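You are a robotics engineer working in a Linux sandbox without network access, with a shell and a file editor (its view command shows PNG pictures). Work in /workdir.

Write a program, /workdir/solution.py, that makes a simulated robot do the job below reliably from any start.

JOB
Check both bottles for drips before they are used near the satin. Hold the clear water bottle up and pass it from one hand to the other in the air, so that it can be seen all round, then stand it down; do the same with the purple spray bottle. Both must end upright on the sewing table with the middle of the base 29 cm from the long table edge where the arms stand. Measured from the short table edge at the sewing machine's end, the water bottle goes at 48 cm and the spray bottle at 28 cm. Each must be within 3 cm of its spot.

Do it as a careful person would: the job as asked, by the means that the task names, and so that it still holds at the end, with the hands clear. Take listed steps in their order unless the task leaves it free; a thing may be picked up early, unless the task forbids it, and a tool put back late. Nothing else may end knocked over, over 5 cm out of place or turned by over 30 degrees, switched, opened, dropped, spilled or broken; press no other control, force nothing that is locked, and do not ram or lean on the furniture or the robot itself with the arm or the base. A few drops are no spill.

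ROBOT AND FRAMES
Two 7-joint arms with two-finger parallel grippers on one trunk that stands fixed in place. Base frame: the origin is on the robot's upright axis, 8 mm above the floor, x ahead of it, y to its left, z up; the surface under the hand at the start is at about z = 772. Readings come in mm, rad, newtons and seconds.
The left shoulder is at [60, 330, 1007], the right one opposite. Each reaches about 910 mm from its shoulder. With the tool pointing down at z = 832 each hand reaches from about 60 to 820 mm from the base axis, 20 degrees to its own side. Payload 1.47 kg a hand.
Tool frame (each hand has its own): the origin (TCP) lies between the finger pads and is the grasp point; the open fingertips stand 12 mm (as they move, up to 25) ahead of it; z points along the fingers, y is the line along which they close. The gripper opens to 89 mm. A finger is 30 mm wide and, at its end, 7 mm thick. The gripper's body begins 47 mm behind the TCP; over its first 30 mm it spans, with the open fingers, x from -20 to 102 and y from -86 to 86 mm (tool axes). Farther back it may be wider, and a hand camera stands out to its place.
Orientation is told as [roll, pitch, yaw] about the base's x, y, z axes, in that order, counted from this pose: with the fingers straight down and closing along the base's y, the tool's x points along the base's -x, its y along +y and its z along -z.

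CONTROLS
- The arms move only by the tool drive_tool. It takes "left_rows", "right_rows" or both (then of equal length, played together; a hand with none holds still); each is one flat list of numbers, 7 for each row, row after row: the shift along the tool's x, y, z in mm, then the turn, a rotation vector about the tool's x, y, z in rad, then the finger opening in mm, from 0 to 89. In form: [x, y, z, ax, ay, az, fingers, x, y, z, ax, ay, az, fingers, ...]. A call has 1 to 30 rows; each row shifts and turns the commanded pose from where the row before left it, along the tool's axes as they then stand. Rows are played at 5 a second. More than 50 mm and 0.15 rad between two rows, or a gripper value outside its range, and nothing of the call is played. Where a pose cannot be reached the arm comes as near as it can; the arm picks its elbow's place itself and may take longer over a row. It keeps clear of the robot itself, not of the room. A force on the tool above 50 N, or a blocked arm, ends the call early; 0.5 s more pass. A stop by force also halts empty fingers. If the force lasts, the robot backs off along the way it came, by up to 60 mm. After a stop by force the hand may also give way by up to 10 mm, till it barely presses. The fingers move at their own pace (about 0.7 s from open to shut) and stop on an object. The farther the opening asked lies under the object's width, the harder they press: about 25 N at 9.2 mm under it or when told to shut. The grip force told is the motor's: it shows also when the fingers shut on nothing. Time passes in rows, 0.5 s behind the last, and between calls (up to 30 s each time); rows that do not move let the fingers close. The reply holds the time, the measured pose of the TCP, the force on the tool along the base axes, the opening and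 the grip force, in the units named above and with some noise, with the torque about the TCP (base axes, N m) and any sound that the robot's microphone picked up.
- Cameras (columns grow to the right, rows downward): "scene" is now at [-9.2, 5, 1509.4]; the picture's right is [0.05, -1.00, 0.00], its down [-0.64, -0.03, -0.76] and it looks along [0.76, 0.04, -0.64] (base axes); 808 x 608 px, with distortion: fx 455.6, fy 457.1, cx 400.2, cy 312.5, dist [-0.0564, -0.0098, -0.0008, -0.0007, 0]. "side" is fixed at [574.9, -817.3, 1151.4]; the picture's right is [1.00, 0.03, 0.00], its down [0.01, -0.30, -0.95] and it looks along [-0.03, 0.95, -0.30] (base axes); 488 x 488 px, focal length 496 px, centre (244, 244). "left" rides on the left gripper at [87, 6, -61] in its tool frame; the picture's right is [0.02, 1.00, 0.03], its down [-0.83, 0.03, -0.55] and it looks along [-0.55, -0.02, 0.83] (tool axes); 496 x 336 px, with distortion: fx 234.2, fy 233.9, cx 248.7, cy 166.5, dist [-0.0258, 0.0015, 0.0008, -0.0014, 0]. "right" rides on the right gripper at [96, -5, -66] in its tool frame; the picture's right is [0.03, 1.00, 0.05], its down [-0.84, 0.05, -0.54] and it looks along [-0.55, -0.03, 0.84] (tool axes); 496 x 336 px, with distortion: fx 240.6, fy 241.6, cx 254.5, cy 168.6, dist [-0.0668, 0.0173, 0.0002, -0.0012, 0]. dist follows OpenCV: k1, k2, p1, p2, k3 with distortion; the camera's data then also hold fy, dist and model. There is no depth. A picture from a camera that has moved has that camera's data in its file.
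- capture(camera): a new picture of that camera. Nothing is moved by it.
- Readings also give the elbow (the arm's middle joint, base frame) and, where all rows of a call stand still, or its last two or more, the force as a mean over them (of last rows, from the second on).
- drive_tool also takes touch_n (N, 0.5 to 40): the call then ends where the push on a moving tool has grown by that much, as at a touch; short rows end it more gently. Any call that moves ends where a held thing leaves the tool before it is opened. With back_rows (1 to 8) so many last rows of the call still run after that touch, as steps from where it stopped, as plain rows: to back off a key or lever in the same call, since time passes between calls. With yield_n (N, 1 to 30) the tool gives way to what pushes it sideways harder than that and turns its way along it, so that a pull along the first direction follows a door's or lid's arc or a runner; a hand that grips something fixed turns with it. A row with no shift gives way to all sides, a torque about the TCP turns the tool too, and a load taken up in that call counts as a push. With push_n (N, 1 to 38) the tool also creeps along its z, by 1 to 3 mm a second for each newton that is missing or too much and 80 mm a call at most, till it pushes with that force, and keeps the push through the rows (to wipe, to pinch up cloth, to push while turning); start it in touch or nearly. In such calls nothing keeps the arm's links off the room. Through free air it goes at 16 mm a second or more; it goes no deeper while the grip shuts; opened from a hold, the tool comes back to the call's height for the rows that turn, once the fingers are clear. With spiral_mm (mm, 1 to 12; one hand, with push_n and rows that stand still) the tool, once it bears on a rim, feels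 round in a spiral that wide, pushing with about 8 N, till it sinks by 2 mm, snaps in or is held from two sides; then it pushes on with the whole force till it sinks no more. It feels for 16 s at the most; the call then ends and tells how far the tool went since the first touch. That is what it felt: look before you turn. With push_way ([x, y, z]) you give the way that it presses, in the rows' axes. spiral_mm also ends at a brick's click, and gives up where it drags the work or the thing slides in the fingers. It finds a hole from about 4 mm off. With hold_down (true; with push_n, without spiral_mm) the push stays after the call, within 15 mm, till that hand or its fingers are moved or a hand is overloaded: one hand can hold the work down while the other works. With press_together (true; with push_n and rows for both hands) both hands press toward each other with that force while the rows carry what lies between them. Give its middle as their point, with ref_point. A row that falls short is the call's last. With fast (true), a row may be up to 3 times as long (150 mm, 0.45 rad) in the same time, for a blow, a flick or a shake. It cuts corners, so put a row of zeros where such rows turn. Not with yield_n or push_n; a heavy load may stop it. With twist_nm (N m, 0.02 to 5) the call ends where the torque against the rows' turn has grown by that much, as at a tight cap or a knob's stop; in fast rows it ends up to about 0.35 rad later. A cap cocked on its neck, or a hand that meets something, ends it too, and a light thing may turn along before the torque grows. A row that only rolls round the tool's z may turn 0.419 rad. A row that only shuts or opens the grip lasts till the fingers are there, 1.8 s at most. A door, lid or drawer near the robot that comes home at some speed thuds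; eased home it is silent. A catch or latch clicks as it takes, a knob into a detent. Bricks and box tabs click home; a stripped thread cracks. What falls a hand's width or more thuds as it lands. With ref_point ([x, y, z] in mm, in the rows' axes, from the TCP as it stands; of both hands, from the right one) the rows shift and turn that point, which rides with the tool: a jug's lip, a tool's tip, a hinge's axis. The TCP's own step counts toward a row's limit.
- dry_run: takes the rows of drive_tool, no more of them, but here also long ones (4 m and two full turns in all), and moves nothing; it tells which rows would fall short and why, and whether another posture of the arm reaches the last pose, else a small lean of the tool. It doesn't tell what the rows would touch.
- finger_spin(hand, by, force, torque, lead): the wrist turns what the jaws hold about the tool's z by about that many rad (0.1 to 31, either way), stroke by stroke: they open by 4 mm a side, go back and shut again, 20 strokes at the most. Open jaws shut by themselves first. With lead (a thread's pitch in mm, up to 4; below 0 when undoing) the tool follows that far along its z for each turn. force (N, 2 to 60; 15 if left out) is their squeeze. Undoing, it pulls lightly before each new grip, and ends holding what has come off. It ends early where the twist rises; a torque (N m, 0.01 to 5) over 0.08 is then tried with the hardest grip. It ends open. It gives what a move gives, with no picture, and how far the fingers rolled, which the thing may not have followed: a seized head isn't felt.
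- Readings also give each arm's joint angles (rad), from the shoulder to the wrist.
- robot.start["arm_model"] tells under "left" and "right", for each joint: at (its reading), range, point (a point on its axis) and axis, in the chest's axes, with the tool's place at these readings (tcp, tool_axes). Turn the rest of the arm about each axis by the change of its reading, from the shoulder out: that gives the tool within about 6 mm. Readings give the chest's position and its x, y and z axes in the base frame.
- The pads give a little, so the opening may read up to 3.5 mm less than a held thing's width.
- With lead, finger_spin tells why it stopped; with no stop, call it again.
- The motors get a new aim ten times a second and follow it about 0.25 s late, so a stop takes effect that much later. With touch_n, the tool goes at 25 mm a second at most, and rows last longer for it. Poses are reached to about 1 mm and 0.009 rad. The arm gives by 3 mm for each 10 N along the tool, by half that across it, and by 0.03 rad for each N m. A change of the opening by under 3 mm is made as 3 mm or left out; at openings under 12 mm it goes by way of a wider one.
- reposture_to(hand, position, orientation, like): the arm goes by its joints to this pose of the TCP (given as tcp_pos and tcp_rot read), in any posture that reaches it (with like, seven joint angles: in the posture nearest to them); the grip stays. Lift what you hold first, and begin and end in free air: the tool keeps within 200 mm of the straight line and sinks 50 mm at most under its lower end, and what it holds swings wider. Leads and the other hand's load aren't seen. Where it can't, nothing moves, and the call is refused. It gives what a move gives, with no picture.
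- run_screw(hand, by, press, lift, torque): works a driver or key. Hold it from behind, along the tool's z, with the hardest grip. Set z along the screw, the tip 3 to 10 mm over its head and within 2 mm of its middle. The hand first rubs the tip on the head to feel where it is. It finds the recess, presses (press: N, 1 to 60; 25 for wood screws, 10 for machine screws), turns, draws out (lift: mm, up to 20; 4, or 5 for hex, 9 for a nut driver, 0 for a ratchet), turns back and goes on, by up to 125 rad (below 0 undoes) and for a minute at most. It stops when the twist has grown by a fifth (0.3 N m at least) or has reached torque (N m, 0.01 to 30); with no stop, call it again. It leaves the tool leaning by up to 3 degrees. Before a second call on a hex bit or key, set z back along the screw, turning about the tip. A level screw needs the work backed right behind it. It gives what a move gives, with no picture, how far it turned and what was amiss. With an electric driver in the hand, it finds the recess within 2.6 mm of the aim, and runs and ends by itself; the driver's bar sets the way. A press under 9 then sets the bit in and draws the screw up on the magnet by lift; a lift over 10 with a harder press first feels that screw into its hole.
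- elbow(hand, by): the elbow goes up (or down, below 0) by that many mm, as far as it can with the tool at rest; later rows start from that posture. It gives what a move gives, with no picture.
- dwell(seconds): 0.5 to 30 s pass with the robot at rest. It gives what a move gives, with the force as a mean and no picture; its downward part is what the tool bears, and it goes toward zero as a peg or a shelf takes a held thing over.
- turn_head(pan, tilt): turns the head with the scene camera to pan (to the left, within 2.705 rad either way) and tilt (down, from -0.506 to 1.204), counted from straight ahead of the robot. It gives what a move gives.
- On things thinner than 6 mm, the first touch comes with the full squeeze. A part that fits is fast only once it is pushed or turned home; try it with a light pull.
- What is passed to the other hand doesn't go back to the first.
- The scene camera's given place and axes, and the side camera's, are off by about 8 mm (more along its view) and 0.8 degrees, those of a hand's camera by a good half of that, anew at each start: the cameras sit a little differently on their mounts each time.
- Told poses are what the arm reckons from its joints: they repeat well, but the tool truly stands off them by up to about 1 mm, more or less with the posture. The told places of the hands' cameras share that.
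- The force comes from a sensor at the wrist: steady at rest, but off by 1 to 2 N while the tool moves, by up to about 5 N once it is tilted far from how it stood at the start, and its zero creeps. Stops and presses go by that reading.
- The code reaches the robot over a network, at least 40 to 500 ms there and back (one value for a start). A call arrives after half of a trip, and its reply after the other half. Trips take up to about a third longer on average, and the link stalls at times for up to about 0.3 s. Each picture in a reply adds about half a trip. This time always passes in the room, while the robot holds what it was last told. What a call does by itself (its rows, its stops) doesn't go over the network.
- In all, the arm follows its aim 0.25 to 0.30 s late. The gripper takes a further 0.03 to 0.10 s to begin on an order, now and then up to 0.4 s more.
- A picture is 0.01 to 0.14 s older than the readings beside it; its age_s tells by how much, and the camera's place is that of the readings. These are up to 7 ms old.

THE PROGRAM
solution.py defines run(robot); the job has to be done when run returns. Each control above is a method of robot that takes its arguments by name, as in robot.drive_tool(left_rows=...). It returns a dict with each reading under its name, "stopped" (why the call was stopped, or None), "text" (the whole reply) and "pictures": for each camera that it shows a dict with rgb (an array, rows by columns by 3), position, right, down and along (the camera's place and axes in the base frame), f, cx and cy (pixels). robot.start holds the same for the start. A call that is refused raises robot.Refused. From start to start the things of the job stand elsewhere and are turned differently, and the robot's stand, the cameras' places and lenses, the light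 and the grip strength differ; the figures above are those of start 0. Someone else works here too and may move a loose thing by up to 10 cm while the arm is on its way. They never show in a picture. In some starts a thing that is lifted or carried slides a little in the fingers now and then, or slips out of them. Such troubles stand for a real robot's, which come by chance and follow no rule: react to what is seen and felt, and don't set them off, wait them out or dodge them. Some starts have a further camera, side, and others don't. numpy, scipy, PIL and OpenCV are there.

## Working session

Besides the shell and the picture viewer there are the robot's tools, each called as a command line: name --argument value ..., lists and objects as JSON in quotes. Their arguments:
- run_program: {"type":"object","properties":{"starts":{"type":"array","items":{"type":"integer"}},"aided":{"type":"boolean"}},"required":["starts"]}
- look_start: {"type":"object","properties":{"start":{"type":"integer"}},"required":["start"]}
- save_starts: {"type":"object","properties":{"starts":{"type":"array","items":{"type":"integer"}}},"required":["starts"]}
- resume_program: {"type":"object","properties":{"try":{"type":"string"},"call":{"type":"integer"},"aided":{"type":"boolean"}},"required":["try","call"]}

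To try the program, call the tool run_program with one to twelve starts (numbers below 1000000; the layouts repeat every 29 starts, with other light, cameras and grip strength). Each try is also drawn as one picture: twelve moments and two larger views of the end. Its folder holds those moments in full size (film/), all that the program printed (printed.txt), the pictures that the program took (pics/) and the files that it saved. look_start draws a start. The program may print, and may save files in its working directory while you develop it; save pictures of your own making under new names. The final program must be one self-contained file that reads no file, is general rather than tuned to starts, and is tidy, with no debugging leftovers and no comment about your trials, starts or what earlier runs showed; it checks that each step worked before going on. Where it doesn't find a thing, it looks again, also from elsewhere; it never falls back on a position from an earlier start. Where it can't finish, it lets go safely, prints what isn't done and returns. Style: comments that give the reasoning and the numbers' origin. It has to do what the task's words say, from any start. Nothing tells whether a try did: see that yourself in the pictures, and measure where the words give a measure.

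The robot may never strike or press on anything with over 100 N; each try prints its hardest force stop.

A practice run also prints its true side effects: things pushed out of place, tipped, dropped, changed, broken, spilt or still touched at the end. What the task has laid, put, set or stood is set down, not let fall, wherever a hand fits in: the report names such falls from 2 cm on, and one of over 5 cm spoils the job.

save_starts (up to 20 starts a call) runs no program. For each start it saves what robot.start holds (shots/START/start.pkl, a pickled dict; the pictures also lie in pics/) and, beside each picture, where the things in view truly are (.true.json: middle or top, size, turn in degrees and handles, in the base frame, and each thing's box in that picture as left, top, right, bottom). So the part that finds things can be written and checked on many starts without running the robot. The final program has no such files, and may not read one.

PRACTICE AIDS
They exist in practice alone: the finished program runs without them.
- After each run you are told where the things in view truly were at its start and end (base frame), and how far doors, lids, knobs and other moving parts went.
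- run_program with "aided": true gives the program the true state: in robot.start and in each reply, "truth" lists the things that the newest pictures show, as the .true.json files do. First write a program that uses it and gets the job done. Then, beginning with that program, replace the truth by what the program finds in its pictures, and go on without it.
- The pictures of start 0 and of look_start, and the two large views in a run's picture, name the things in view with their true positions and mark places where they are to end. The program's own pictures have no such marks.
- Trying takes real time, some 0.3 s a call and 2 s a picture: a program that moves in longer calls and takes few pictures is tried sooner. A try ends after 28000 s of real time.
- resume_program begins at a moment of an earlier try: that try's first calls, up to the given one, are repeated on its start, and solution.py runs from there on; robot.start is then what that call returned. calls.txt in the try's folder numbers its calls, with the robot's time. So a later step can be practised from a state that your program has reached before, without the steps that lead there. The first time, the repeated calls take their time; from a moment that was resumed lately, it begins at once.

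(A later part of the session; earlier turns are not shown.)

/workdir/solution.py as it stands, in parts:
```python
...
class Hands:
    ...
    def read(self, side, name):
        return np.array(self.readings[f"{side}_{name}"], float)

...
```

```bash
cd /workdir && cat src/25_views.py src/40_plan.py
```

```text
# ------------------------------------------------------------------- pictures

class View:
    """A picture without its lens distortion, and where it shows the room and not the robot."""

    def __init__(self, camera, picture, robot_balls, mount):
        self.camera = camera
        self.told = np.array([picture[key] for key in ("position", "right", "down", "along")], float)
        self.seat(mount)
        self.focal = picture["f"]
        self.lens = np.array([[self.focal, 0, picture["cx"]],
                              [0, picture.get("fy", self.focal), picture["cy"]], [0, 0, 1]])
        distortion = np.array(picture.get("dist", np.zeros(5)), float)
        raw = np.ascontiguousarray(picture["rgb"], np.float32)
        maps = cv2.initUndistortRectifyMap(self.lens, distortion, None, self.lens,
                                           raw.shape[1::-1], cv2.CV_32FC1)
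        self.rgb = np.clip(cv2.remap(raw, *maps, cv2.INTER_CUBIC, borderMode=cv2.BORDER_REPLICATE), 0, 255)
        self.grey = self.rgb.mean(2)
        self.clear = np.ones_like(self.grey)
        self.hide(robot_balls)

    def seat(self, mount):
        """Correct the camera's told place by a shift (mm) and a turn (degrees) in its own axes."""
        self.eye = self.told[0] + mount[:3] @ self.told[1:]
        self.axes = Rotation.from_rotvec(mount[3:], degrees=True).as_matrix() @ self.told[1:]

    def hide(self, balls):
        """Count the part of the picture that these balls cover as not seen."""
        turn = np.linspace(0, 2 * np.pi, 16, endpoint=False)[:, None]
        for *centre, radius in balls:
            sight = centre - self.eye
            if sight @ self.axes[2] > 1.2 * radius:
                across = unit(np.cross(sight, self.axes[1]))
                rim = np.cos(turn) * across + np.sin(turn) * np.cross(unit(sight), across)
                cv2.fillConvexPoly(self.clear, self.project(centre + radius * rim).astype(np.int32), 0)

    def project(self, points):
        seen = (points - self.eye.astype(points.dtype)) @ (self.lens @ self.axes).T.astype(points.dtype)
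        return seen[..., :2] / np.maximum(seen[..., 2:], 1)

    def on_plane(self, pixels, height):
        rays = np.column_stack([pixels, np.ones(len(pixels))]) @ np.linalg.inv(self.lens @ self.axes).T
        return self.eye + rays * (height - self.eye[2]) / rays[:, 2:]

    @cached_property
    def edges(self):
        """Edge directions as (cos, sin) of twice the angle, so that light and dark sides count alike.

        Any edge well over the picture's grain counts fully: the clear bottle's are faint. The
        mean of the surroundings is taken off, so that broad shading, as on satin, counts nothing.
        """
        smooth = cv2.GaussianBlur(self.grey, (0, 0), 0.7)
        dx, dy = (cv2.Scharr(smooth, -1, *order, scale=1 / 32) for order in ((1, 0), (0, 1)))
        energy = dx * dx + dy * dy
        grain = np.percentile(np.append(energy[(self.grey > 50) & (self.grey < 250)], 0.1), 25)
        field = cv2.GaussianBlur(np.dstack([dy * dy - dx * dx, -2 * dx * dy, energy]), (0, 0), 0.7)
        field = field[..., :2] / (field[..., 2:] + 12 * grain + 0.5)
        return (field - cv2.GaussianBlur(field, (0, 0), 4)) * self.clear[..., None]

    @cached_property
    def colours(self):
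        """For each pixel: is it seen, is it the spray bottle's purple, is it orange."""
        # The table and walls are near white, which takes out the light's and the camera's cast.
        light = self.grey >= np.percentile(self.grey, 60)
        red, green, blue = np.moveaxis(self.rgb / np.maximum(np.median(self.rgb[light], 0), 1), 2, 0)
        purple = ((blue - green > 0.25 * blue + 0.04) & (red - green > 0.15 * (blue - green))
                  & (red < blue)).astype(np.uint8)
        purple = cv2.morphologyEx(purple, cv2.MORPH_OPEN, np.ones((3, 3), np.uint8))
        orange = (red - blue > 0.42 * red + 0.04) & (np.abs(green - blue - 0.52 * (red - blue)) < 0.26 * (red - blue))
        layers = np.dstack([np.ones_like(red), purple, orange]) * self.clear[..., None]
        return cv2.GaussianBlur(layers.astype(np.float32), (0, 0), 1.0)


def sample(image, pixels):
    """The image at pixels (..., 2), and zero outside it."""
    flat = pixels.reshape(-1, pixels.shape[-2], 2).astype(np.float32)
    parts = [cv2.remap(image, flat[k:k + 30000], None, cv2.INTER_LINEAR)  # remap's size limit
             for k in range(0, len(flat), 30000)]
    return np.concatenate(parts).reshape(pixels.shape[:-1] + image.shape[2:])


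# ------------------------------------------------------------------ the table

def edge_steps(view, points, inward):
    """How much lighter it is just inside than just outside the points, against the table's white."""
    white = np.percentile(view.grey, 85)
    level = np.dstack([np.minimum(view.grey / white, 1), view.clear]).astype(np.float32)
    inside, outside = (sample(level, view.project(points + way * inward)) for way in (1, -1))
    return (inside[..., 0] - outside[..., 0]) * (inside[..., 1] * outside[..., 1] > 0.99)


def rough_table(views, height):
    """Try all lines for the two edges, at right angles, where the light top meets the dark floor."""
    best = (0.0, None)
    for yaw in np.radians(np.arange(-20, 20.1, 1)):
        frame = Table(height * UP, yaw)
        found = []
        for edge, offsets, extent in ((0, np.arange(100, 450, 4), np.arange(-400, 200, 10)),
                                      (1, np.arange(-650, -100, 4), np.arange(350, 800, 10))):
            grid = np.stack(np.meshgrid(offsets, extent, indexing="ij")[::1 - 2 * edge], -1)
            steps = sum(edge_steps(view, frame.point(grid), 12 * frame.axes[edge]).mean(1)
                        for view in views) / len(views)
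            found.append((steps.max(), offsets[steps.argmax()]))
        strength, corner = np.transpose(found)
        if strength.min() > 0.15 and strength.sum() > best[0]:
            best = strength.sum(), Table(frame.point(corner), yaw)
    return best[1]


def exact_table(views, table):
    """Fit both edges to the steepest fall of brightness across them; None if one isn't seen."""
    across = np.arange(-30, 30.1, 0.5)
    rims = []
    for edge, extent in ((0, np.arange(30, 850, 10)), (1, np.arange(30, 500, 5))):
        points = table.point(np.stack(np.meshgrid(across, extent)[::1 - 2 * edge], -1))
        found = []
        for view in views:
            steps = edge_steps(view, points, 3 * table.axes[edge])
            found.append(points[np.arange(len(points)), steps.argmax(1)][steps.max(1) > 0.2])
        rims.append(np.vstack(found))

    def table_at(values):  # the turn is told as a shift 500 mm along an edge, to be of like size
        return Table(np.array([*values[:2], table.height]), values[2] / 500)

    def misses(values):
        return [table_at(values).distances(rim)[:, edge] for edge, rim in enumerate(rims)]

    if min(len(rim) for rim in rims) < 20:
        return None
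    values = least_squares(lambda v: np.concatenate(misses(v)), [*table.corner[:2], 500 * table.yaw],
                           loss="soft_l1", f_scale=3).x
    if max(np.median(np.abs(miss)) for miss in misses(values)) > 6:
        return None
    return table_at(values)


def shared_marks(views, table):
    """Corners of flat things that two views both show: (view, pixels, other view, its pixels).

    Laid onto the table's plane, all views of a flat thing look alike; things that stand up don't.
    """
    cell, patch, reach = 2.0, 11, 20  # mm for a cell; a patch's half size and the search, in cells
    grid = table.point(np.stack(np.meshgrid(np.arange(-80, 800, cell), np.arange(-80, 1100, cell)), -1))
    flats = []
    for view in views:
        pixels = view.project(grid).astype(np.float32)
        flat = cv2.GaussianBlur(sample(view.grey, pixels), (0, 0), 1.0)
        seen = cv2.erode((sample(view.clear, pixels) > 0.99).astype(np.uint8), np.ones((2 * patch + 5,) * 2))
        rim = patch + reach + 1
        flats.append((view, pixels, flat, np.pad(seen[rim:-rim, rim:-rim], rim)))
    marks = []
    for (view, pixels, flat, seen), (other, other_pixels, other_flat, other_seen) in itertools.combinations(flats, 2):
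        corners = cv2.goodFeaturesToTrack(flat, 80, 0.03, 8, mask=seen & other_seen, blockSize=7)
        pairs = []
        for x, y in [] if corners is None else corners[:, 0].astype(int):
            fit = cv2.matchTemplate(other_flat[y - rim + 1:y + rim, x - rim + 1:x + rim],
                                    flat[y - patch:y + patch + 1, x - patch:x + patch + 1], cv2.TM_CCOEFF_NORMED)
            fine = cv2.resize(fit, None, fx=5, fy=5, interpolation=cv2.INTER_LANCZOS4)
            _, likeness, _, peak = cv2.minMaxLoc(fine)
            if likeness > 0.9:
                there = (x, y) + (np.array(peak) - 2) / 5 - reach
                pairs.append((pixels[y, x], sample(other_pixels, there[None])[0]))
        if pairs:
            here, there = np.swapaxes(pairs, 0, 1)
            marks.append((view, here, other, there))
    return marks


def calibrate(views, table):
    """The table's height and each camera's mount error, such that all views agree on the marks."""
    marks = shared_marks(views, table)
    cameras = sorted({view.camera for view in views})
    # The robot's data: the scene camera is off by about 8 mm (more along its view) and 0.8
    # degrees, a hand's by a good half of that, and the table's height by 10 mm.
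    usual = np.array([np.array((8, 8, 12, 0.8, 0.8, 0.8)) * (1 if c == "scene" else 0.6) for c in cameras])

    def apply(values):
        mounts = dict(zip(cameras, usual * values[1:].reshape(-1, 6)))
        for view in views:
            view.seat(mounts[view.camera])
        return table.height + 10 * values[0], mounts

    def misses(values, slack):
        height = apply(values)[0]
        apart = np.vstack([np.zeros((0, 3))] + [view.on_plane(here, height) - other.on_plane(there, height)
                                                for view, here, other, there in marks])[:, :2]
        # Marks that miss by much more than the slack are false or not flat, and stop counting.
        return np.append(apart / np.sqrt(slack ** 2 + (apart ** 2).sum(1, keepdims=True)), 0.5 * values)

    values = np.zeros(1 + usual.size)
    for slack in (12.0, 5.0, 2.0):
        values = least_squares(misses, values, args=(slack,), max_nfev=30).x
    return apply(values)


# ------------------------------------------------------------------ planning

STANDOFF = 90.0   # from here the fingertips are 45 mm short of a bottle, and it fills the picture
LIFT = 100.0      # bottles and hands rise and sink straight by this much, clear of what lies about
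AMPLE = 40.0      # more room than this round an arm is no further gain

# One hand's part: its hold and lift, and the arm's postures on coming to the bottle on the table
# and to the bottle in the air, and while it holds the bottle there.
Part = namedtuple("Part", "room side hold lift near_table near_air holding")
NO_PART = Part(-np.inf, *[None] * 6)


class Lift(namedtuple("Lift", "height tilts", defaults=[LIFT, ()])):
    """How a bottle leaves the table.

    Lifted level by its neck, it would sag between the pads. So a lying one is first tilted up
    through these angles, while the table bears the edge of its base.
    """

    def stages(self, start):
        edge = start[:3, 3] - 26 * UP
        turns = [Rotation.from_rotvec(tilt * np.cross(start[:3, 2], UP)).as_matrix() for tilt in self.tilts]
        poses = [start] + [pose(edge, turn) @ pose(-edge) @ start for turn in turns]
        return poses[1:] + [shifted(poses[-1], self.height * UP)]


def best_postures(arm, holds, floor, obstacles):
    """The eight roomiest ways for an arm to hold a bottle on the table, and to come and go there.

    Gives for each the hold, the postures at the bottle and on coming to it, and the room.
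    """
    tools = np.array([hold.stand @ hold.grip for hold in holds])
    joints, number = arm.postures(tools)
    if not len(joints):
        return []
    back = backed(tools[number], STANDOFF)
    near, room = arm.follow(joints, [tools[number], back, shifted(back, LIFT * UP)], floor, obstacles)
    chosen = []
    for k in np.argsort(-room):
        if room[k] > 0 and len(chosen) < 8 and all(np.abs(joints[k] - joints[c]).max() > 0.5 for c in chosen):
            chosen.append(k)
    return [(holds[number[k]], joints[k], near[k], room[k]) for k in chosen]


def best_parts(arm, bottle, holds, ends, floor, obstacles, lift=Lift(), sink=0):
    """For each of the bottle's end poses, the best part that takes it there from the table.

    The bottle is lifted, goes straight to sink above its end and down; the hand draws back.
    """
    best = [NO_PART] * len(ends)
    for hold, start, near_table, start_room in best_postures(arm, holds, floor, obstacles):
        tools = ends @ hold.grip
        rising = [stage[None] @ hold.grip for stage in lift.stages(hold.stand)]
        lifted, lift_room = arm.follow(start[None], rising, floor, obstacles)
        holding, way_room = arm.follow(np.repeat(lifted, len(ends), 0), [shifted(tools, sink * UP), tools],
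                                       floor, obstacles, placed(np.linalg.inv(hold.grip), bottle.balls))
        near_air, back_room = arm.follow(holding, [backed(tools, STANDOFF)], floor, obstacles)
        for k, room in enumerate(np.minimum(np.minimum(way_room, back_room), min(start_room, *lift_room))):
            if room > best[k].room:
                best[k] = Part(room, arm.side, hold, lift, near_table, near_air[k], holding[k])
    return best


def all_round(position):
    return np.array([upright(position, yaw) for yaw in np.radians(np.arange(0, 360, 15))])


def plan_pass(hands, side, table, bottle, obstacles):
    """Ways to pass the bottle from this hand: a score, both hands' parts and its pose in the air."""
    giver, taker = hands.arms[side], hands.arms[OTHER[side]]
    takes = [bottle.take(stand) for stand in all_round(table.point(bottle.spot))]
    heading = np.arctan2(takes[0].grip[1, 2], takes[0].grip[0, 2])
    # The bottle is held up over the bare part of the table, well inside its edges. With no turn,
    # the taking hand points across the robot, toward the other arm.
    options = list(itertools.product((180, 280, 380, 480), (160, 230, 300), np.radians((-30, 0, 30, 60, 90))))
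    airs = np.array([upright(table.point((250, along)) + height * UP, taker.mirror * (turn - np.pi / 2) - heading)
                     for along, height, turn in options])
    # Where the bottles are fetched, small things up to 20 mm high lie about.
    giving = best_parts(giver, bottle, bottle.holds(), airs, table.height + 20,
                        np.vstack([obstacles, hands.body(taker.side)]))
    taking = best_parts(taker, bottle, takes, airs, table.height, np.vstack([obstacles, hands.body(giver.side)]))
    for (along, height, turn), air, give, take in zip(options, airs, giving, taking):
        if min(give.room, take.room) > 0:
            # The fingers pass close by design; the rest of the two arms has to stay apart.
            meetings = (give.holding, take.near_air), (give.holding, take.holding), (give.near_air, take.holding)
            apart = min(gap_between(giver.body(one)[len(FINGER_BALLS):], taker.body(other)[len(FINGER_BALLS):])
                        for one, other in meetings)
            room = min(give.room, take.room, apart, AMPLE)
            # By choice: not very high, little turned, and a bottle's length from the other bottle.
            beside = min(gap_between(np.append(table.point((250, along)), 0)[None], obstacles), 200)
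            if room > 0:
                yield room - height / 20 - 3 * abs(turn) + beside / 20, (give, take, air)


def one_handed(hands, side, table, bottle, obstacles, holds, ends, tilts=()):
    """Ways for one hand to take the bottle to one of the ends: a score, its part and the end."""
    obstacles = np.vstack([obstacles, hands.body(OTHER[side])])
    for height in (LIFT, 3 * LIFT):  # the second goes over the other bottle's top
        parts = best_parts(hands.arms[side], bottle, holds, ends, table.height, obstacles, Lift(height, tilts), height)
        for part, end in zip(parts, ends):
            if part.room > 0:
                yield min(part.room, AMPLE) - height / 20, (part, end)


def plan_stand(hands, side, table, bottle, obstacles):
    """Ways to stand the bottle on its spot.

    Only if it has to does the hand lean over a lying one, or lift it without tilting it first.
    """
    stands = all_round(table.point(bottle.spot))
    if bottle.stands:
        return one_handed(hands, side, table, bottle, obstacles, bottle.holds(), stands)
    ways = []
    for cost, leaning, tilts in ((0, False, (0.4, 0.8)), (15, True, (0.4, 0.8)), (35, True, ())):
        if all(score < 25 - cost for score, _ in ways):
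            found = one_handed(hands, side, table, bottle, obstacles, bottle.lying_holds(leaning), stands, tilts)
            ways += [(score - cost, way) for score, way in found]
    return ways


def plan_aside(hands, side, table, bottle, obstacles):
    """Ways to stand the bottle for a while at that end of the bare strip where it is least in the way."""
    places = table.point([(170, 150), (170, 700)])
    roomier = gap_between(np.pad(places, ((0, 0), (0, 1)))[:, None], obstacles).argmax()
    return one_handed(hands, side, table, bottle, obstacles, bottle.holds(), all_round(places[roomier]))


def plan_nearer(hands, side, table, bottle, obstacles):
    """Ways to bring a lying bottle, as it is, to where the hands can stand it up."""
    centred = shifted(bottle.pose, -np.append(placed(bottle.pose, MIDDLE[None])[0, :2], table.height))
    ends = np.vstack([all_round(table.point((200, along)))[::3] @ centred for along in (180, 330, 630)])
    return one_handed(hands, side, table, bottle, obstacles, bottle.lying_holds(leaning=True), ends)
```

```bash
cd /workdir && cat src/30_bottles.py src/60_robot.py
```

```text
# ---------------------------------------------------------------- the bottles

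def climb(rate, steps, rounds=40):
    """The values near zero that rate best: try steps all round, and halve them when none helps."""
    ways = np.array(list(itertools.product(*[(0, -step, step) if step else (0,) for step in steps])))
    values, size = np.zeros(len(steps)), 1.0
    for _ in range(rounds):
        ratings = rate(values + size * ways)
        best = ratings.argmax()
        values = values + size * ways[best]
        size /= 2 if best == 0 else 1
        if size < 0.1:
            break
    return values, float(ratings[best])


def lying(heading, face=1):
    """Axes of a bottle on its side, with its top toward the heading and its y up (or down)."""
    top = np.array([np.cos(heading), np.sin(heading), 0.0])
    return np.column_stack([np.cross(face * UP, top), face * UP, top])


MIDDLE = 90 * UP  # about that of either bottle, in its frame
AGREE = 20.0      # two looks at a bottle that hasn't moved differ by well under this
Sighting = namedtuple("Sighting", "rating pose scale")
# A way to hold a bottle on the table: its pose there, the tool's pose in its frame, its width
# between the fingers, and their opening while they come and go.
Hold = namedtuple("Hold", "stand grip width opening", defaults=[OPEN])


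class Bottle:
    """A bottle's frame has its origin in the middle of the base and z up its axis.

    Its shape is measured from close pictures; where it is comes from the cameras alone.
    """

    def __init__(self):
        self.pose = None
        self.scale = 1.0
        self.hand = None  # the one that held it last
        self.passed = False
        self.set_down = True  # since it was last lifted

    @property
    def balls(self):
        return self.BALLS * self.scale

    @property
    def stands(self):
        return self.pose is not None and self.pose[2, 2] > 0.9

    def distance(self, other):
        """How far any part of the bottle would be from where it is, if it had the other pose."""
        return np.linalg.norm(placed(other, self.balls) - placed(self.pose, self.balls), axis=1).max()

    def is_at(self, other):
        return self.pose is not None and self.distance(other) < AGREE

    def rate(self, views, poses):
        """The sum over the views of how well the bottle fits at each of the poses."""
        return np.concatenate([sum(self.match(view, poses[k:k + 20000]) for view in views)
                               for k in range(0, len(poses), 20000)])

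    def fit(self, views, start, frame, steps):
        """The best pose near start. steps: three shifts and three turns in the frame, and the scale."""
        def nudged(values):
            nudges = np.tile(np.eye(4), (len(values), 1, 1))
            nudges[:, :3, 3], nudges[:, :3, :3] = values[:, :3], Rotation.from_rotvec(values[:, 3:6]).as_matrix()
            return frame @ nudges @ np.linalg.inv(frame) @ start, self.scale + values[:, 6]

        values, rating = climb(lambda values: self.rate(views, scaled(*nudged(values))), steps)
        return Sighting(rating, *(part[0] for part in nudged(values[None])))

    def search(self, views, guesses, steps):
        """The best fit from the best few guesses, and how well guesses rate far from it."""
        ratings = self.rate(views, scaled(guesses, self.scale))
        marks = placed(guesses, np.array([MIDDLE, (60, 0, 200)]))
        untried = np.ones(len(guesses), bool)
        sightings = []
        while len(sightings) < self.RIVALS and untried.any():
            k = np.where(untried, ratings, -np.inf).argmax()
            sightings.append(self.fit(views, guesses[k], guesses[k] @ pose(MIDDLE), steps))
            untried &= np.abs(marks - marks[k]).max((1, 2)) > 25
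        best = max(sightings, key=lambda sighting: sighting.rating)
        far = np.linalg.norm(marks[:, 0] - placed(best.pose, MIDDLE[None]), axis=1) > 150
        return best, ratings[far].max(initial=0)

    def lying_holds(self, leaning=False):
        """From above across a lying bottle; a hand that leans (toward its top, aside) reaches farther.

        The camera is on the top's side, unless the lean would bring it down on the bottle.
        """
        pitches, leans = ((-35, -15, 6, 35), (-10, 0, 10)) if leaning else ((0, 6, 12), (0,))
        face = np.sign(self.pose[2, 1])
        height, rise, width = self.scale * np.array(self.WAIST)
        return [Hold(self.pose, pose((0, face * rise, height), aim(lean - 90 * face, pitch))
                     @ upright(0, np.pi * (pitch > 15)), width, min(OPEN, width + 2 * self.PLAY))
                for pitch in pitches for lean in leans]


class WaterBottle(Bottle):
    """It has no colour, so it is found by the direction of the faint edges along its outline."""
    name = "water bottle"
    spot = (290.0, 480.0)  # from the long and the short edge, as the job asks
    BALLS = np.array([(0, 0, z, r) for z, r in (
        (25, 35), (55, 34), (85, 34), (115, 34), (148, 26), (175, 18), (196, 19))], float)
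    PROFILE = np.array([(0, 29.5), (120, 29.5), (135, 27.5), (180, 13), (189, 15.5), (206, 15.5)])
    # Rims that show as arcs (height, radius, half angle): the cap's top and foot, the water's top.
    RIMS = ((205.5, 15.0, np.pi), (188.0, 15.5, 1.2), (53.0, 28.5, np.pi))
    # Where it is held when it lies: how far up its axis, how far over that (so that the fingertips
    # stay a centimetre off the table), and its width there.
    WAIST = (90, 3, 59)
    PLAY = 15.0  # between it and each finger on the way down
    RIVALS = 8   # how many of the best guesses are fitted
    LEAD = 1.6   # the best chance fits lie within a quarter of each other; a true one leads by more
    SHUT = 48.0  # its thin wall gives, and is then squeezed with about 17 N

    def holds(self):
        """The body is round, so any heading on the robot's side of it will do.

        Its straight part ends 130 mm up: the 30 mm wide fingers of both hands fit on it, one
        pair above the other.
        """
        if not self.stands:
            return self.lying_holds()
        return [Hold(upright(self.pose[:3, 3], yaw), pose((-5, 0, 114), aim(0, pitch)), 59)
                for yaw in np.radians(np.arange(-120, 121, 10)) for pitch in (5, 15)]

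    def take(self, stand):
        """The second hand's hold: the fingers dip enough for the wrist to clear the table."""
        return Hold(stand, pose((5, 0, 62), aim(180, 15)), 59)

    def sight(self, views, table, others, fallen):
        """The best fit on the table, if it stands well out from the rest or bears out the last look."""
        def vacant(points):  # the other bottle has an outline too
            return points[gap_between(np.pad(points + 30 * UP, ((0, 0), (0, 1)))[:, None], others) > 15]

        # An outline is about 5 mm wide at the cameras' distance, which sets the grids' steps.
        best, chance = self.search(views, spread(np.eye(3), vacant(table.grid(4, 4))), (3, 3, 0, 0, 0, 0, 0))
        if fallen and best.rating < self.LEAD * chance:
            guesses = [spread(lying(heading), vacant(table.grid(25, 5, heading)) + 29.5 * UP)
                       for heading in np.radians(np.arange(0, 360, 5))]
            best, chance = self.search(views, np.vstack(guesses) @ pose(-MIDDLE), (3, 0, 8, 0, 0.04, 0, 0))
        return best if best.rating >= self.LEAD * chance or self.is_at(best.pose) else None

    def match(self, view, poses):
        """How well bottles at these poses fit a view: 0 by chance, 1 at best."""
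        bases, axes = poses[:, :3, 3], poses[:, :3, 2]
        to_eye = view.eye - bases
        rise = (to_eye * axes).sum(1, keepdims=True)
        front = to_eye - rise * axes
        away = np.linalg.norm(front, axis=1, keepdims=True) + 1e-6
        z = np.tile(np.r_[np.arange(10, 176, 7.5), 193, 198, 203], 2)
        radius = np.interp(z, *self.PROFILE.T)
        slope = np.interp(z + 1, *self.PROFILE.T) - radius
        # The outline runs where the line of sight grazes the wall, this far round from the front.
        grazing = (radius + slope * (rise - z)) / away
        cos = np.clip(grazing, -1, 1)
        sin = np.sqrt(1 - cos * cos) * np.repeat((1, -1), len(z) // 2)
        points = [np.stack(np.broadcast_arrays(radius * cos, radius * sin, z), -1)]
        ways = [np.stack(np.broadcast_arrays(slope * cos, slope * sin, 1.0), -1)]
        for height, radius, half in self.RIMS if axes[0, 2] > 0.7 else self.RIMS[:2]:
            turn = np.linspace(-half, half, int(radius * half / 3), endpoint=False)
            c, s = np.cos(turn), np.sin(turn)
            points.append(np.tile(np.column_stack([radius * c, radius * s, 0 * c + height]), (len(bases), 1, 1)))
            ways.append(np.tile(np.column_stack([-s, c, 0 * c]), (len(bases), 1, 1)))
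        frame = np.stack([front / away, np.cross(axes, front / away), axes], 1).astype(np.float32)
        points = np.concatenate(points, 1, dtype=np.float32) @ frame + bases[:, None].astype(np.float32)
        pixels = view.project(points)
        ahead = view.project(points + np.concatenate(ways, 1, dtype=np.float32) @ frame) - pixels
        dx, dy = ahead[..., 0], ahead[..., 1]
        seen = sample(view.edges, pixels)
        agree = (seen[..., 0] * (dx * dx - dy * dy) + seen[..., 1] * 2 * dx * dy) / (dx * dx + dy * dy + 1e-9)
        agree[:, :len(z)] *= np.abs(grazing) < 1
        return agree.mean(1)


class SprayBottle(Bottle):
    """It is found by its purple body and orange fittings. Its x points along the nozzle."""
    name = "spray bottle"
    spot = (290.0, 280.0)
    HEIGHT = 230.0  # at scale 1
    HEAD = [(-33, 0, 195, 14), (-22, 0, 213, 20), (3, 0, 213, 20), (28, 0, 215, 18)]
    BALLS = np.array([(x, 0, z, 30) for x in (-16, 16) for z in (22, 52, 80)] + HEAD + [
        (0, 0, 112, 30), (0, 0, 145, 17), (0, 0, 174, 20),                  # shoulder to collar
        (50, 0, 215, 14), (38, 0, 187, 11), (43, 0, 163, 11)], float)       # nozzle, trigger
    # Parts as stacks of ovals: height, x of the middle, half width, half thickness.
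    BODY = ((0, 0, 38, 23), (6, 0, 42, 26.5), (72, 0, 42, 26.5), (90, 0, 39, 25),
            (115, 0, 28, 20), (142, 0, 14, 13.5), (163, 0, 13.5, 13.5))
    FITTINGS = (((163, 0, 17, 17), (183, 0, 17, 17), (184, 0, 11, 11), (194, 0, 11, 11)),  # collar
                ((206, 51, 8, 9), (225, 51, 8, 9), (226, 51, 1, 1)),                       # nozzle
                ((153, 42, 4, 7), (170, 44, 4, 7), (200, 36, 5, 7)))                       # trigger
    # Lying, its body is too wide for the hand and its shoulder too steep, so it is held by the neck
    # and the collar's edge. One finger then goes down the middle of the slot behind the trigger.
    WAIST = (152, 11, 34)
    PLAY = 7.0
    RIVALS = 3
    SHUT = 10.0  # it is stiff and weighs 6 N, so it gets the full squeeze

    def __init__(self):
        super().__init__()
        points, normals = self.skin(self.BODY, 7)
        plain = (np.abs(points[:, 0]) > 32) | (points[:, 2] > 68)  # the labels cover the rest
        self.purple = points[plain], normals[plain]
        self.labels = points[~plain], normals[~plain]
        self.orange = [np.vstack(part) for part in zip(*(self.skin(f, 6) for f in self.FITTINGS))]

    @staticmethod
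    def skin(ovals, spacing):
        """Patches of a part's surface: their middles, and their normals times their areas."""
        ovals = np.array(ovals, float)
        points, normals = [], []
        for low, high in zip(ovals, ovals[1:]):
            rings = np.linspace(low, high, int(np.abs(high - low).max() / spacing) + 2)
            turn = np.linspace(0, 2 * np.pi, int(np.pi * (low[2] + low[3]) / spacing) + 3)
            z, x, a, b = rings.T[..., None]
            net = np.stack(np.broadcast_arrays(x + a * np.cos(turn), b * np.sin(turn), z), -1)
            points.append((net[1:, 1:] + net[:-1, :-1] + net[1:, :-1] + net[:-1, 1:]).reshape(-1, 3) / 4)
            normals.append(np.cross(net[1:, 1:] - net[:-1, :-1], net[1:, :-1] - net[:-1, 1:]).reshape(-1, 3) / 2)
        return np.vstack(points), np.vstack(normals)

    def holds(self):
        """From above by the flat sides of the head, from which the bottle hangs straight.

        The tips end over the collar, and the fingers stay 20 mm behind the trigger.
        """
        if not self.stands:
            return self.lying_holds()
        return [Hold(self.pose, pose((-4, 0, self.HEIGHT * self.scale - 7), aim(heading, pitch)), 25 * self.scale)
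                for heading, pitch in ((0, 45), (0, 70), (180, 85), (180, 65))]

    def take(self, stand):
        """The second hand's hold: on the wide faces, from behind, so its camera misses the trigger."""
        return Hold(stand, pose((-12, 0, 75), aim(0, 8)), 53 * self.scale)

    def sight(self, views, table, others, fallen):
        """The best fit round the views' purple patches, or None unless two views bear it out."""
        patches = []
        for view in views:
            _, _, sizes, middles = cv2.connectedComponentsWithStats((view.colours[..., 1] > 0.5).astype(np.uint8))
            if len(sizes) > 1:
                patches.append((view, middles[[1 + sizes[1:, cv2.CC_STAT_AREA].argmax()]]))
        if not patches:
            return None

        def around_patches(height, attitudes, steps):  # the purple's middle is 80 mm up the bottle
            guesses = [pose(view.on_plane(pixel, table.height + height)[0], axes) @ pose(-80 * UP)
                       for view, pixel in patches for axes in attitudes]
            found = self.search(views, np.array(guesses), steps)[0]
            about = found.pose @ upright(0, np.pi)  # only the small fittings tell front from back
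            return [found, self.fit(views, about, about @ pose(MIDDLE), steps)]

        angles = np.radians(np.arange(0, 360, 15))
        fits = around_patches(80, [upright(0, yaw)[:3, :3] for yaw in angles], (6, 6, 0, 0, 0, 0.15, 0.03))
        if fallen:
            attitudes = [lying(heading, face) for heading in angles for face in (1, -1)]
            fits += around_patches(26 * self.scale, attitudes, (6, 0, 6, 0.04, 0.1, 0, 0))
        best = max(fits, key=lambda sighting: sighting.rating)
        return best if best.rating > 1 else None

    def match(self, view, poses):
        """How well bottles at these poses (with the scale in them) fit a view, from 0 to 1."""
        eyes = placed(np.linalg.inv(poses), view.eye[None])
        head = np.array(self.HEAD, float)

        def cover(points, normals):
            """Pixels that the patches fill: in all, purple ones and orange ones."""
            sight = eyes - points
            far = np.linalg.norm(sight, axis=-1)
            sight /= far[..., None]
            area = np.maximum((sight * normals).sum(-1), 0) * (view.focal / far) ** 2
            for *centre, radius in head:  # the white head hides what is behind it
                along = (sight * (centre - points)).sum(-1)
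                beside = np.sqrt(np.maximum(((centre - points) ** 2).sum(-1) - np.maximum(along, 0) ** 2, 0))
                area *= np.clip((beside - radius) / 5 + 1, 0, 1)
            pixels = view.project(placed(poses, points))
            slant = ((pixels - view.lens[:2, 2]) ** 2).sum(-1) / view.focal ** 2
            return (sample(view.colours, pixels) * (area * (1 + slant) ** 1.5)[..., None]).sum(1).T

        body, purple, hidden = cover(*self.purple)
        on_labels = cover(*self.labels)[1]
        fittings, _, orange = cover(*self.orange)
        overlap = 2 * (purple + on_labels) / (body - hidden + on_labels + view.colours[..., 1].sum() + 50)
        return 0.75 * overlap + 0.25 * orange / (fittings + 10)


# ------------------------------------------------------------ moving the robot

class Hands:
    """The robot's controls and its latest readings."""

    def __init__(self, robot):
        self.robot = robot
        self.readings = robot.start
        self.arms = {side: Arm(robot.start, side) for side in SIDES}
        self.opening = {side: OPEN for side in SIDES}

    def call(self, control, **arguments):
        try:
            reply = getattr(self.robot, control)(**arguments)
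        except self.robot.Refused as refusal:
            raise Trouble(f"{control} was refused: {refusal}") from refusal
        if "time" in reply:
            self.readings = reply
        return reply

    def read(self, side, name):
        return np.array(self.readings[f"{side}_{name}"], float)

    def tool(self, side):
        axes = Rotation.from_euler("xyz", self.read(side, "tcp_rot")).as_matrix() @ TOOL_DOWN
        return pose(self.read(side, "tcp_pos"), axes)

    def joints(self, side):
        return self.read(side, "joint angles")

    def body(self, side):
        """Balls round the arm, with the fingers both open and as they are."""
        fingers = FINGER_BALLS.copy()
        fingers[:, 1] -= np.sign(fingers[:, 1]) * (OPEN - self.read(side, "finger_gap")) / 2
        return np.vstack([self.arms[side].body(self.joints(side)), placed(self.tool(side), fingers)])

    def drive(self, side, goal, speed, **guard):
        """Drive the tool straight toward a pose (mm/s); gives why it stopped early, or None."""
        poses = [self.tool(side)]
        poses += between(poses[0], goal, speed / 5, 0.12, eased=not guard)  # 5 rows a second
        rows = []
        for before, after in zip(poses, poses[1:]):
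            shift, turn = difference(before, after)
            rows.append([*shift @ before[:3, :3], *turn @ before[:3, :3], self.opening[side]])
        for first in range(0, len(rows), 30):
            flat = [float(value) for row in rows[first:first + 30] for value in row]
            stopped = self.call("drive_tool", **{f"{side}_rows": flat}, **guard)["stopped"]
            if stopped:
                return stopped
        return None

    def move(self, side, goal, speed):
        stopped = self.drive(side, goal, speed)
        shift, turn = difference(self.tool(side), goal)
        if stopped or np.linalg.norm(shift) > 8 or np.linalg.norm(turn) > 0.06:
            raise Trouble(f"the {side} hand {stopped or 'did not reach its pose'}")

    def fingers(self, side, opening):
        if opening != self.opening[side]:
            self.opening[side] = opening
            self.call("drive_tool", **{f"{side}_rows": ([0.0] * 6 + [float(opening)]) * 3})

    def is_full(self, side):
        """Empty fingers come to within a millimetre of the opening asked."""
        return self.read(side, "finger_gap") > self.opening[side] + 2.5

    def reposture(self, side, posture):
        tool = self.arms[side].frames(posture[None])[0][0]
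        with warnings.catch_warnings():
            warnings.simplefilter("ignore")  # with level fingers, any of the equal sets of angles does
            angles = Rotation.from_matrix(tool[:3, :3] @ TOOL_DOWN).as_euler("xyz")
        try:
            stopped = self.call("reposture_to", hand=side, position=tool[:3, 3].tolist(),
                                orientation=angles.tolist(), like=posture.tolist())["stopped"]
        except Trouble:
            self.move(side, tool, 150)  # over a short step, the straight way is much the same
        else:
            if stopped:
                raise Trouble(f"the {side} arm {stopped}")

    def swing(self, side, posture, floor, obstacles):
        """Take an empty hand to a posture by its joints, round the obstacles and the other arm."""
        start = self.joints(side)
        for end in self.arms[side].route(start, posture, floor, np.vstack([obstacles, self.body(OTHER[side])])):
            # In steps of 0.8 rad the tool stays in the corridor that reposture_to allows.
            for step in np.linspace(start, end, int(np.abs(end - start).max() / 0.8) + 2)[1:]:
                self.reposture(side, step)
            start = end
```

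```bash
cd /workdir && cat src/70_job.py
```

```text
# -------------------------------------------------------------------- looking

def gaze(eye, target):
    """The tool's pose for a look with its camera, which sits over it and looks 33 degrees lower."""
    sight = unit(np.subtract(target, eye))
    axes = aim(np.degrees(np.arctan2(sight[1], sight[0])), np.degrees(np.arcsin(-sight[2])) - 33)
    return pose(eye - axes @ (92, 0, -64), axes)


class Workplace:
    """What the robot knows of the table and the bottles, and how it finds that out."""
    ABOUT_HEIGHT = 778.0  # the table's, give or take a centimetre, till the cameras tell better
    # Balls (from the long edge, from the short edge, height, radius) that keep the arms out of
    # the table's far part, with the spools, the sewing machine and the heap of satin.
    KEEP_OUT = np.array([(950, 50, 120, 230), (950, 250, 120, 230), (950, 450, 120, 230), (780, 800, -60, 260)])

    def __init__(self, hands):
        self.hands = hands
        self.table = None
        self.mounts = {camera: np.zeros(6) for camera in CAMERAS}
        self.bottles = (WaterBottle(), SprayBottle())  # in the job's order
        self.parked = set()

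    def bottle_balls(self, without):
        return np.vstack([NO_BALLS] + [placed(bottle.pose, bottle.balls) for bottle in self.bottles
                                       if bottle is not without and bottle.pose is not None])

    def bottles_apart(self):
        return gap_between(*(self.bottle_balls(without=bottle) for bottle in self.bottles))

    def obstacles(self, without=None):
        if self.table is None:
            return NO_BALLS
        far = np.column_stack([self.table.point(self.KEEP_OUT[:, :2]) + self.KEEP_OUT[:, 2:3] * UP,
                               self.KEEP_OUT[:, 3]])
        return np.vstack([far, self.bottle_balls(without)])

    @property
    def floor(self):
        """The arms swing above this: above the bottles' tops while one's place isn't known."""
        height = self.ABOUT_HEIGHT if self.table is None else self.table.height
        return height + 250 * any(bottle.pose is None for bottle in self.bottles)

    def swing(self, side, posture):
        self.parked.discard(side)
        self.hands.swing(side, posture, self.floor, self.obstacles())

    def posture_for(self, side, goal):
        """A roomy posture for a tool pose, clear of the other arm and not far from the present one."""
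        arm, now = self.hands.arms[side], self.hands.joints(side)
        nearest, miss = arm.reach(now[None], goal[None], 25)
        other_arm = self.hands.body(OTHER[side])
        postures = np.array([posture for posture in (*arm.postures(goal[None], 80)[0], *nearest[miss < 1])
                             if gap_between(arm.body(posture), other_arm) > 20])
        if not len(postures):
            raise Trouble(f"the {side} hand can't reach its place")
        room = np.minimum(arm.room(postures, self.floor, self.obstacles()), AMPLE)
        return postures[np.argmax(room - 10 * np.linalg.norm(postures - now, axis=1))]

    def point_camera(self, side, eye, target):
        """Gives whether the hand got there in two tries; if not, it looks from where it is."""
        for _ in range(2):
            try:
                self.swing(side, self.posture_for(side, gaze(eye, target)))
                return True
            except Trouble as trouble:
                print(f"On the way to a look: {trouble}.")
        return False

    def park(self, side):
        """High up and to its side, a hand is out of the way and its camera sees the whole work."""
        eye = (400, 60 + 340 * self.hands.arms[side].mirror, 1280)
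        if side in self.parked or self.point_camera(side, eye, (520, 60, self.ABOUT_HEIGHT)):
            self.parked.add(side)

    def views(self, cameras=CAMERAS, pictures=None):
        body = np.vstack([self.hands.body(side) for side in SIDES])
        return [View(camera, (pictures or self.hands.call("capture", camera=camera)["pictures"])[camera],
                     body, self.mounts[camera]) for camera in cameras]

    def views_down(self, over):
        """Each hand looks nearly straight down on a point, so that the table's height matters little."""
        views = []
        for side, point in zip(SIDES, over):
            self.point_camera(side, np.add(point, (-15, 55 * self.hands.arms[side].mirror, 440)), point)
            views += self.views([side])
        return views

    def views_across(self, target, cameras=CAMERAS):
        """Both hands look at a point on the table, from the robot's side and from left and right."""
        leftward = target[1] > np.mean([self.hands.tool(side)[1, 3] for side in SIDES])
        for side in SIDES if leftward else SIDES[::-1]:  # the leading hand makes room for the other
            eye = (np.clip(target[0] - 210, 300, 600), target[1] + 200 * self.hands.arms[side].mirror, 1200)
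            self.point_camera(side, eye, target + 100 * UP)
        return self.views(cameras)

    def survey(self):
        """Measure the table's edges and height, and how the cameras sit on their mounts."""
        views = self.views(SIDES, self.hands.readings["pictures"])
        self.hands.call("turn_head", pan=0.1, tilt=0.85)
        for side in SIDES:  # the hands may begin just over a bottle
            tool = self.hands.tool(side)
            self.hands.move(side, shifted(tool, (self.floor + 150 - tool[2, 3]) * UP), 200)
        for side in SIDES:
            self.park(side)
        views += self.views()
        rough = rough_table(views[-3:], self.ABOUT_HEIGHT)
        for inset in (80, 30, 130):  # each further look is from another place
            if rough is None:
                down = self.views_down([(260 + inset, y, self.ABOUT_HEIGHT) for y in (260, -160)])
                rough = rough_table(down, self.ABOUT_HEIGHT)
                continue
            down = self.views_down(rough.point([(inset, 90), (inset, 510)]))
            far = self.views_across(rough.point((540, 300)), SIDES)
            height, self.mounts = calibrate(views + down + far, rough)
            self.table = exact_table(down, Table(np.append(rough.corner[:2], height), rough.yaw))
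            if self.table is not None:
                return
            rough = rough_table(down, height)
        raise Trouble("the table's edges were not found")

    def sight(self, bottle, views, fallen):
        """Where the views show a bottle, or None. fallen: whether to look for it lying too."""
        return bottle.sight(views, self.table, self.bottle_balls(without=bottle), fallen)

    def find_bottles(self):
        """Look for both bottles with the hands parked, and from other places if that fails."""
        for side in SIDES:
            self.park(side)
        parked = self.views()
        for bottle in self.bottles:
            bottle.pose = None
        for target in (None, (500, 300), (150, 250), (300, 650)):
            views = parked if target is None else parked + self.views_across(self.table.point(target), SIDES)
            for bottle in reversed(self.bottles):  # the purple one first: it can't be mistaken
                seen = self.sight(bottle, views, fallen=True) if bottle.pose is None else None
                if seen:
                    _, bottle.pose, bottle.scale = seen
            if all(bottle.pose is not None for bottle in self.bottles):
                break
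        for side in SIDES:
            self.park(side)

    def look_again(self, bottle):
        """Take a closer look at a bottle: someone may have moved it, or the other one into the way."""
        views = self.views()
        seen = self.sight(bottle, views, fallen=not bottle.stands)
        if not seen or not bottle.is_at(seen.pose):
            raise Trouble("it is no longer seen where it was")
        _, bottle.pose, bottle.scale = seen
        for other in self.bottles:
            if other is not bottle and other.stands:
                seen = self.sight(other, views, fallen=False)  # the arm may well hide it now
                if seen and np.linalg.norm(seen.pose[:3, 3] - other.pose[:3, 3]) > AGREE:
                    raise Trouble(f"the {other.name} has been moved")


# -------------------------------------------------------------------- the job

class Job:
    TRIES = 7       # for each bottle: enough for a few mishaps, each of which may cost two rounds
    NEAR = 15.0     # half of the 30 mm allowed; the other half is for the errors of measuring

    def __init__(self, robot):
        self.hands = Hands(robot)
        self.place = Workplace(self.hands)
        self.holds = {}  # of the hands that hold a bottle

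    def lack(self, bottle):
        """What is still wrong with a bottle, or None."""
        if bottle.pose is None:
            return "was not found"
        if not bottle.stands:
            return "is lying on its side"
        if not bottle.passed:
            return "has not been passed from hand to hand"
        if not bottle.set_down:
            return "has not been stood down by hand"
        off = np.linalg.norm(self.place.table.distances(bottle.pose[:3, 3]) - bottle.spot)
        return f"stands {off:.0f} mm from its spot" if off > self.NEAR else None

    def plan(self, planner, bottle):
        """The hand that had the bottle last goes on with it if it can: it isn't handed back."""
        for sides in [SIDES] if bottle.hand is None else [[bottle.hand], [OTHER[bottle.hand]]]:
            ways = [way for side in sides
                    for way in planner(self.hands, side, self.place.table, bottle, self.place.obstacles(bottle))]
            if ways:
                return max(ways, key=lambda way: way[0])[1]
        return None

    def check_hold(self, side, hold):
        """The gap has to be the bottle's width, less what the pads and its wall give."""
        gap = self.hands.read(side, "finger_gap")
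        if not self.hands.is_full(side) or abs(gap - hold.width) > 0.15 * hold.width + 5:
            raise Trouble(f"the {side} fingers are {gap:.0f} mm apart instead of {hold.width:.0f}")

    def grasp(self, side, bottle, hold):
        self.hands.fingers(side, bottle.SHUT)
        self.check_hold(side, hold)
        self.holds[side] = hold

    def release(self, side):
        self.holds.pop(side, None)
        self.hands.fingers(side, OPEN)

    def carry(self, side, bottle, goal):
        self.hands.move(side, goal @ self.holds[side].grip, 140)
        self.check_hold(side, self.holds[side])
        bottle.pose = goal

    def regard(self, side, bottle):
        """See whether the bottle has slid down the pads or turned between them, and is still held."""
        tool, views = self.hands.tool(side), self.place.views()
        bottle.pose = tool @ np.linalg.inv(self.holds[side].grip)
        pads = upright(tool[:3, 3], np.arctan2(-tool[0, 1], tool[1, 1]))
        guesses = [pads @ pose(-slide * UP, Rotation.from_rotvec((0, turn, 0)).as_matrix()) @ np.linalg.inv(pads)
                   for slide in (0, 7, 14, 21) for turn in (0, -0.25, 0.25)] @ bottle.pose
        seen = max((bottle.fit(views, guess, pads, (0, 0, 3, 0, 0.03, 0, 0)) for guess in guesses),
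                   key=lambda sighting: sighting.rating)
        gain = seen.rating - bottle.rate(views, scaled(bottle.pose[None], bottle.scale))[0]
        if bottle.distance(seen.pose) > 9 and gain > 0.15:  # less than that may be the cameras' error
            bottle.pose = seen.pose
            self.holds[side] = self.holds[side]._replace(grip=np.linalg.inv(seen.pose) @ tool)
        self.hands.call("dwell", seconds=0.5)  # pictures come without readings
        self.check_hold(side, self.holds[side])

    def fetch(self, bottle, part):
        """Come to the bottle in stages, with a look before each since it may be moved, and lift it."""
        turned = np.linalg.inv(bottle.pose) @ part.hold.stand
        self.place.swing(part.side, part.near_table)
        self.hands.fingers(part.side, part.hold.opening)
        for distance in (STANDOFF, 0):
            self.place.look_again(bottle)
            stand = bottle.pose @ turned
            self.hands.move(part.side, backed(stand @ part.hold.grip, distance), 100)
        self.grasp(part.side, bottle, part.hold)
        bottle.hand, bottle.set_down = part.side, False
        for stage in part.lift.stages(stand):
            self.carry(part.side, bottle, stage)

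    def lower(self, side, height):
        """Sink till the table is felt, which is expected with the tool at this height."""
        last_touch = np.inf
        for _ in range(6):
            tool = self.hands.tool(side)
            # 3 N is just over the force reading's error; at 12 mm/s the late stop does no harm.
            goal, speed = (height + 20, 25) if tool[2, 3] > height + 30 else (height - 25, 12)
            stopped = self.hands.drive(side, shifted(tool, (goal - tool[2, 3]) * UP), speed, touch_n=3.0)
            if not self.hands.is_full(side):
                raise Trouble(f"it left the {side} hand")
            # A touch that comes too early counts only if it comes again at the same height.
            now = self.hands.tool(side)[2, 3]
            if stopped and (now < height + 6 or now > last_touch - 2):
                return
            last_touch = now if stopped else np.inf
        raise Trouble("the table was not felt under it")

    def leave(self, side, bottle):
        """Let go and rise. A bottle that has tipped onto the fingers and comes along is put down again."""
        down, hold = self.hands.tool(side), self.holds.get(side)
        for _ in range(3):
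            self.hands.fingers(side, hold.opening if hold else OPEN)
            empty = self.hands.read(side, "force")[2]
            self.hands.drive(side, backed(self.hands.tool(side), STANDOFF), 100)
            self.hands.drive(side, shifted(self.hands.tool(side), LIFT * UP), 150)
            if self.hands.read(side, "force")[2] > empty - 3:  # half the spray bottle's weight
                break
            self.hands.fingers(side, bottle.SHUT)
            if not self.hands.is_full(side):
                break
            self.hands.move(side, shifted(down, LIFT * UP), 100)
            self.lower(side, down[2, 3])
        self.release(side)

    def set_down(self, bottle, part, stand):
        side = part.side
        self.carry(side, bottle, shifted(stand, part.lift.height * UP))
        self.regard(side, bottle)
        self.carry(side, bottle, shifted(stand, 0.7 * LIFT * UP))
        self.lower(side, (stand @ self.holds[side].grip)[2, 3])
        bottle.pose, bottle.set_down = stand, True
        self.leave(side, bottle)

    def pass_on(self, bottle, give, take, air):
        self.fetch(bottle, give)
        self.carry(give.side, bottle, air)
        self.place.swing(take.side, take.near_air)
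        self.regard(give.side, bottle)
        self.hands.move(take.side, bottle.pose @ take.hold.grip, 100)
        self.grasp(take.side, bottle, take.hold)
        self.release(give.side)
        self.hands.move(give.side, backed(self.hands.tool(give.side), STANDOFF), 100)
        self.check_hold(take.side, take.hold)
        bottle.hand, bottle.passed = take.side, True
        self.place.park(give.side)
        if give.side not in self.place.parked:
            raise Trouble(f"the {give.side} arm is still in the way")
        self.check_hold(take.side, take.hold)
        self.set_down(bottle, take, take.hold.stand)

    def advance(self, bottle):
        """Pass the bottle; one that lies, was passed or can't be from there is stood on its spot."""
        plan = self.plan(plan_pass, bottle) if bottle.stands and not bottle.passed else None
        if plan:
            self.pass_on(bottle, *plan)
            return
        plan = self.plan(plan_stand, bottle)
        if not plan and not bottle.stands:
            plan = self.plan(plan_nearer, bottle)
        other = next(b for b in self.place.bottles if b is not bottle)
        if not plan and other.stands and self.place.bottles_apart() < 120:  # the hand needs that much room
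            bottle, plan = other, self.plan(plan_aside, other)
        if not plan:
            raise Trouble("no way was found to reach it")
        part, end = plan
        self.fetch(bottle, part)
        self.set_down(bottle, part, end)

    def let_go(self, bottle):
        """After a mishap the hands get clear; the last full one puts its load straight down by touch."""
        self.hands.call("dwell", seconds=0.7)  # till the fingers have settled
        busy = [side for side in SIDES if side not in self.place.parked]
        for side in sorted(busy, key=lambda side: (self.hands.is_full(side), side in self.holds)):
            if not self.hands.is_full(OTHER[side]):
                bottle.pose = None
                if self.hands.is_full(side):
                    with suppress(Trouble):
                        self.lower(side, self.place.table.height + 50)  # no hold is lower than 25 mm
            with suppress(Trouble):
                self.leave(side, bottle)
            self.release(side)
            self.place.park(side)

    def work(self):
        tries = dict.fromkeys(self.place.bottles, self.TRIES)
        while True:
            self.place.find_bottles()
            lacking = [b for b in self.place.bottles if b.pose is not None and self.lack(b) and tries[b]]
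            if not lacking:
                return
            # Fallen ones come first, and by turns, since either may lie in the other's way.
            bottle = max((b for b in lacking if not b.stands), key=tries.get, default=lacking[0])
            tries[bottle] -= 1
            try:
                self.advance(bottle)
            except Trouble as trouble:
                print(f"With the {bottle.name}: {trouble}.")
                self.let_go(bottle)


def run(robot):
    job = Job(robot)
    try:
        job.place.survey()
        job.work()
    except Trouble as trouble:
        print(f"Stopped: {trouble}.")
    for bottle in job.place.bottles:
        lack = job.lack(bottle)
        print(f"Not done: the {bottle.name} {lack}." if lack else f"The {bottle.name} was passed and is on its spot.")
```

```bash
cd /workdir && cat dev/b.sh dev/knock2.py dev/odd.sh dev/ev.py; cat src/*.py > solution.py; awk 'length>120{print FILENAME": "FNR}' solution.py; grep -niE "trial|start [0-9]|earlier run|debug|TODO" solution.py; python3 - <<'E'
import ast,builtins
src=open('/workdir/solution.py').read()
t=ast.parse(src)
names={n.id for n in ast.walk(t) if isinstance(n,ast.Name) and isinstance(n.ctx,ast.Load)}
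attrs={n.attr for n in ast.walk(t) if isinstance(n,ast.Attribute)}
for n in ast.walk(t):
    if isinstance(n,(ast.FunctionDef,ast.ClassDef)) and n.name not in names|attrs: print('unused def',n.name)
    if isinstance(n,ast.Name) and isinstance(n.ctx,ast.Store) and n.id not in names|attrs and n.id!='_': print('unused',n.id,n.lineno)
    if isinstance(n,(ast.Import,ast.ImportFrom)):
        for a in n.names:
            if (a.asname or a.name) not in names: print('unused import',a.name)
E
```

```text
cd /workdir/dev; cat ../src/*.py "$@" trace.py logwrap.py > ../solution.py; python -m pyflakes ../solution.py 2>/dev/null; python -c "import ast;ast.parse(open('../solution.py').read())"


def _knock():
    f = Job.pass_on; done = set()
    def pass_on(s, b, give, take, air):
        if b.name in done or b.name[0] == 'w': return f(s, b, give, take, air)
        done.add(b.name)
        rng = np.random.default_rng(int(s.place.table.corner[0]) + 7)
        s.fetch(b, give); s.carry(give.side, b, air)
        T = s.hands.tool(give.side)
        T[:3, :3] = Rotation.from_rotvec(UP * rng.uniform(-.8, .8)).as_matrix() @ Rotation.from_rotvec(air[:3, 0] * rng.choice([-1, 1]) * 0.42).as_matrix() @ T[:3, :3]
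        T[2, 3] += s.place.table.height + 15 - air[2, 3]
        s.hands.drive(give.side, T, 120); s.hands.fingers(give.side, OPEN)
        b.passed = True
        if rng.random() < .5: b.hand = 'left'
        raise Trouble('TEST DROP')
    Job.pass_on = pass_on
    g = Job.leave
    def leave(s, side, b):
        if side in s.holds and s.holds[side].opening < 60:
            r = s.hands.call('capture', camera=side)
            print('  TRUE tilt at release', [t.get('tilt', 0) for t in r.get('truth', []) if t['name'] == 'small spray bottle'])
        return g(s, side, b)
    Job.leave = leave
    h = Job.regard
    def regard(s, side, b):
        if s.holds[side].opening < 60:
            r = s.hands.call('capture', camera=side)
            print('  TRUE tilt in the air', [t.get('tilt', 0) for t in r.get('truth', []) if t['name'] == 'small spray bottle'])
        return h(s, side, b)
    Job.regard = regard
_knock()
for d in /workdir/runs/$1_*; do echo "== $(basename $d)"; grep -v -e search -e "force on the tool changed" -e "was passed" -e TABLE $d/out.txt | grep -v -E "lower off -?[0-3]\.|grasp .* (2[2-5]|4[7-9]|5[0-5])\.[0-9] |posture off 0\.[1-3]" | sed -e 's/; the commanded.*//' -e 's/array//' | cut -c1-150; done
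"""lines: start wx wy sx sy syaw  (true end places from the report)"""
import sys,numpy as np,common
for l in sys.stdin:
    if not l.strip(): continue
    s,wx,wy,sx,sy,a=map(float,l.split());d,T=common.load(int(s)%29);C,u,v,z=common.table(T);a=np.radians(a)
    e=lambda p,g:np.linalg.norm(np.array([(p-C)@u,(p-C)@v])-g)
    print(int(s),'water %.0f spray base %.0f (box middle %.0f)'%(e(np.array([wx,wy]),(290,480)),e(np.array([sx+8.5*np.cos(a),sy+8.5*np.sin(a)]),(290,280)),e(np.array([sx,sy]),(290,280))))
unused def run
```

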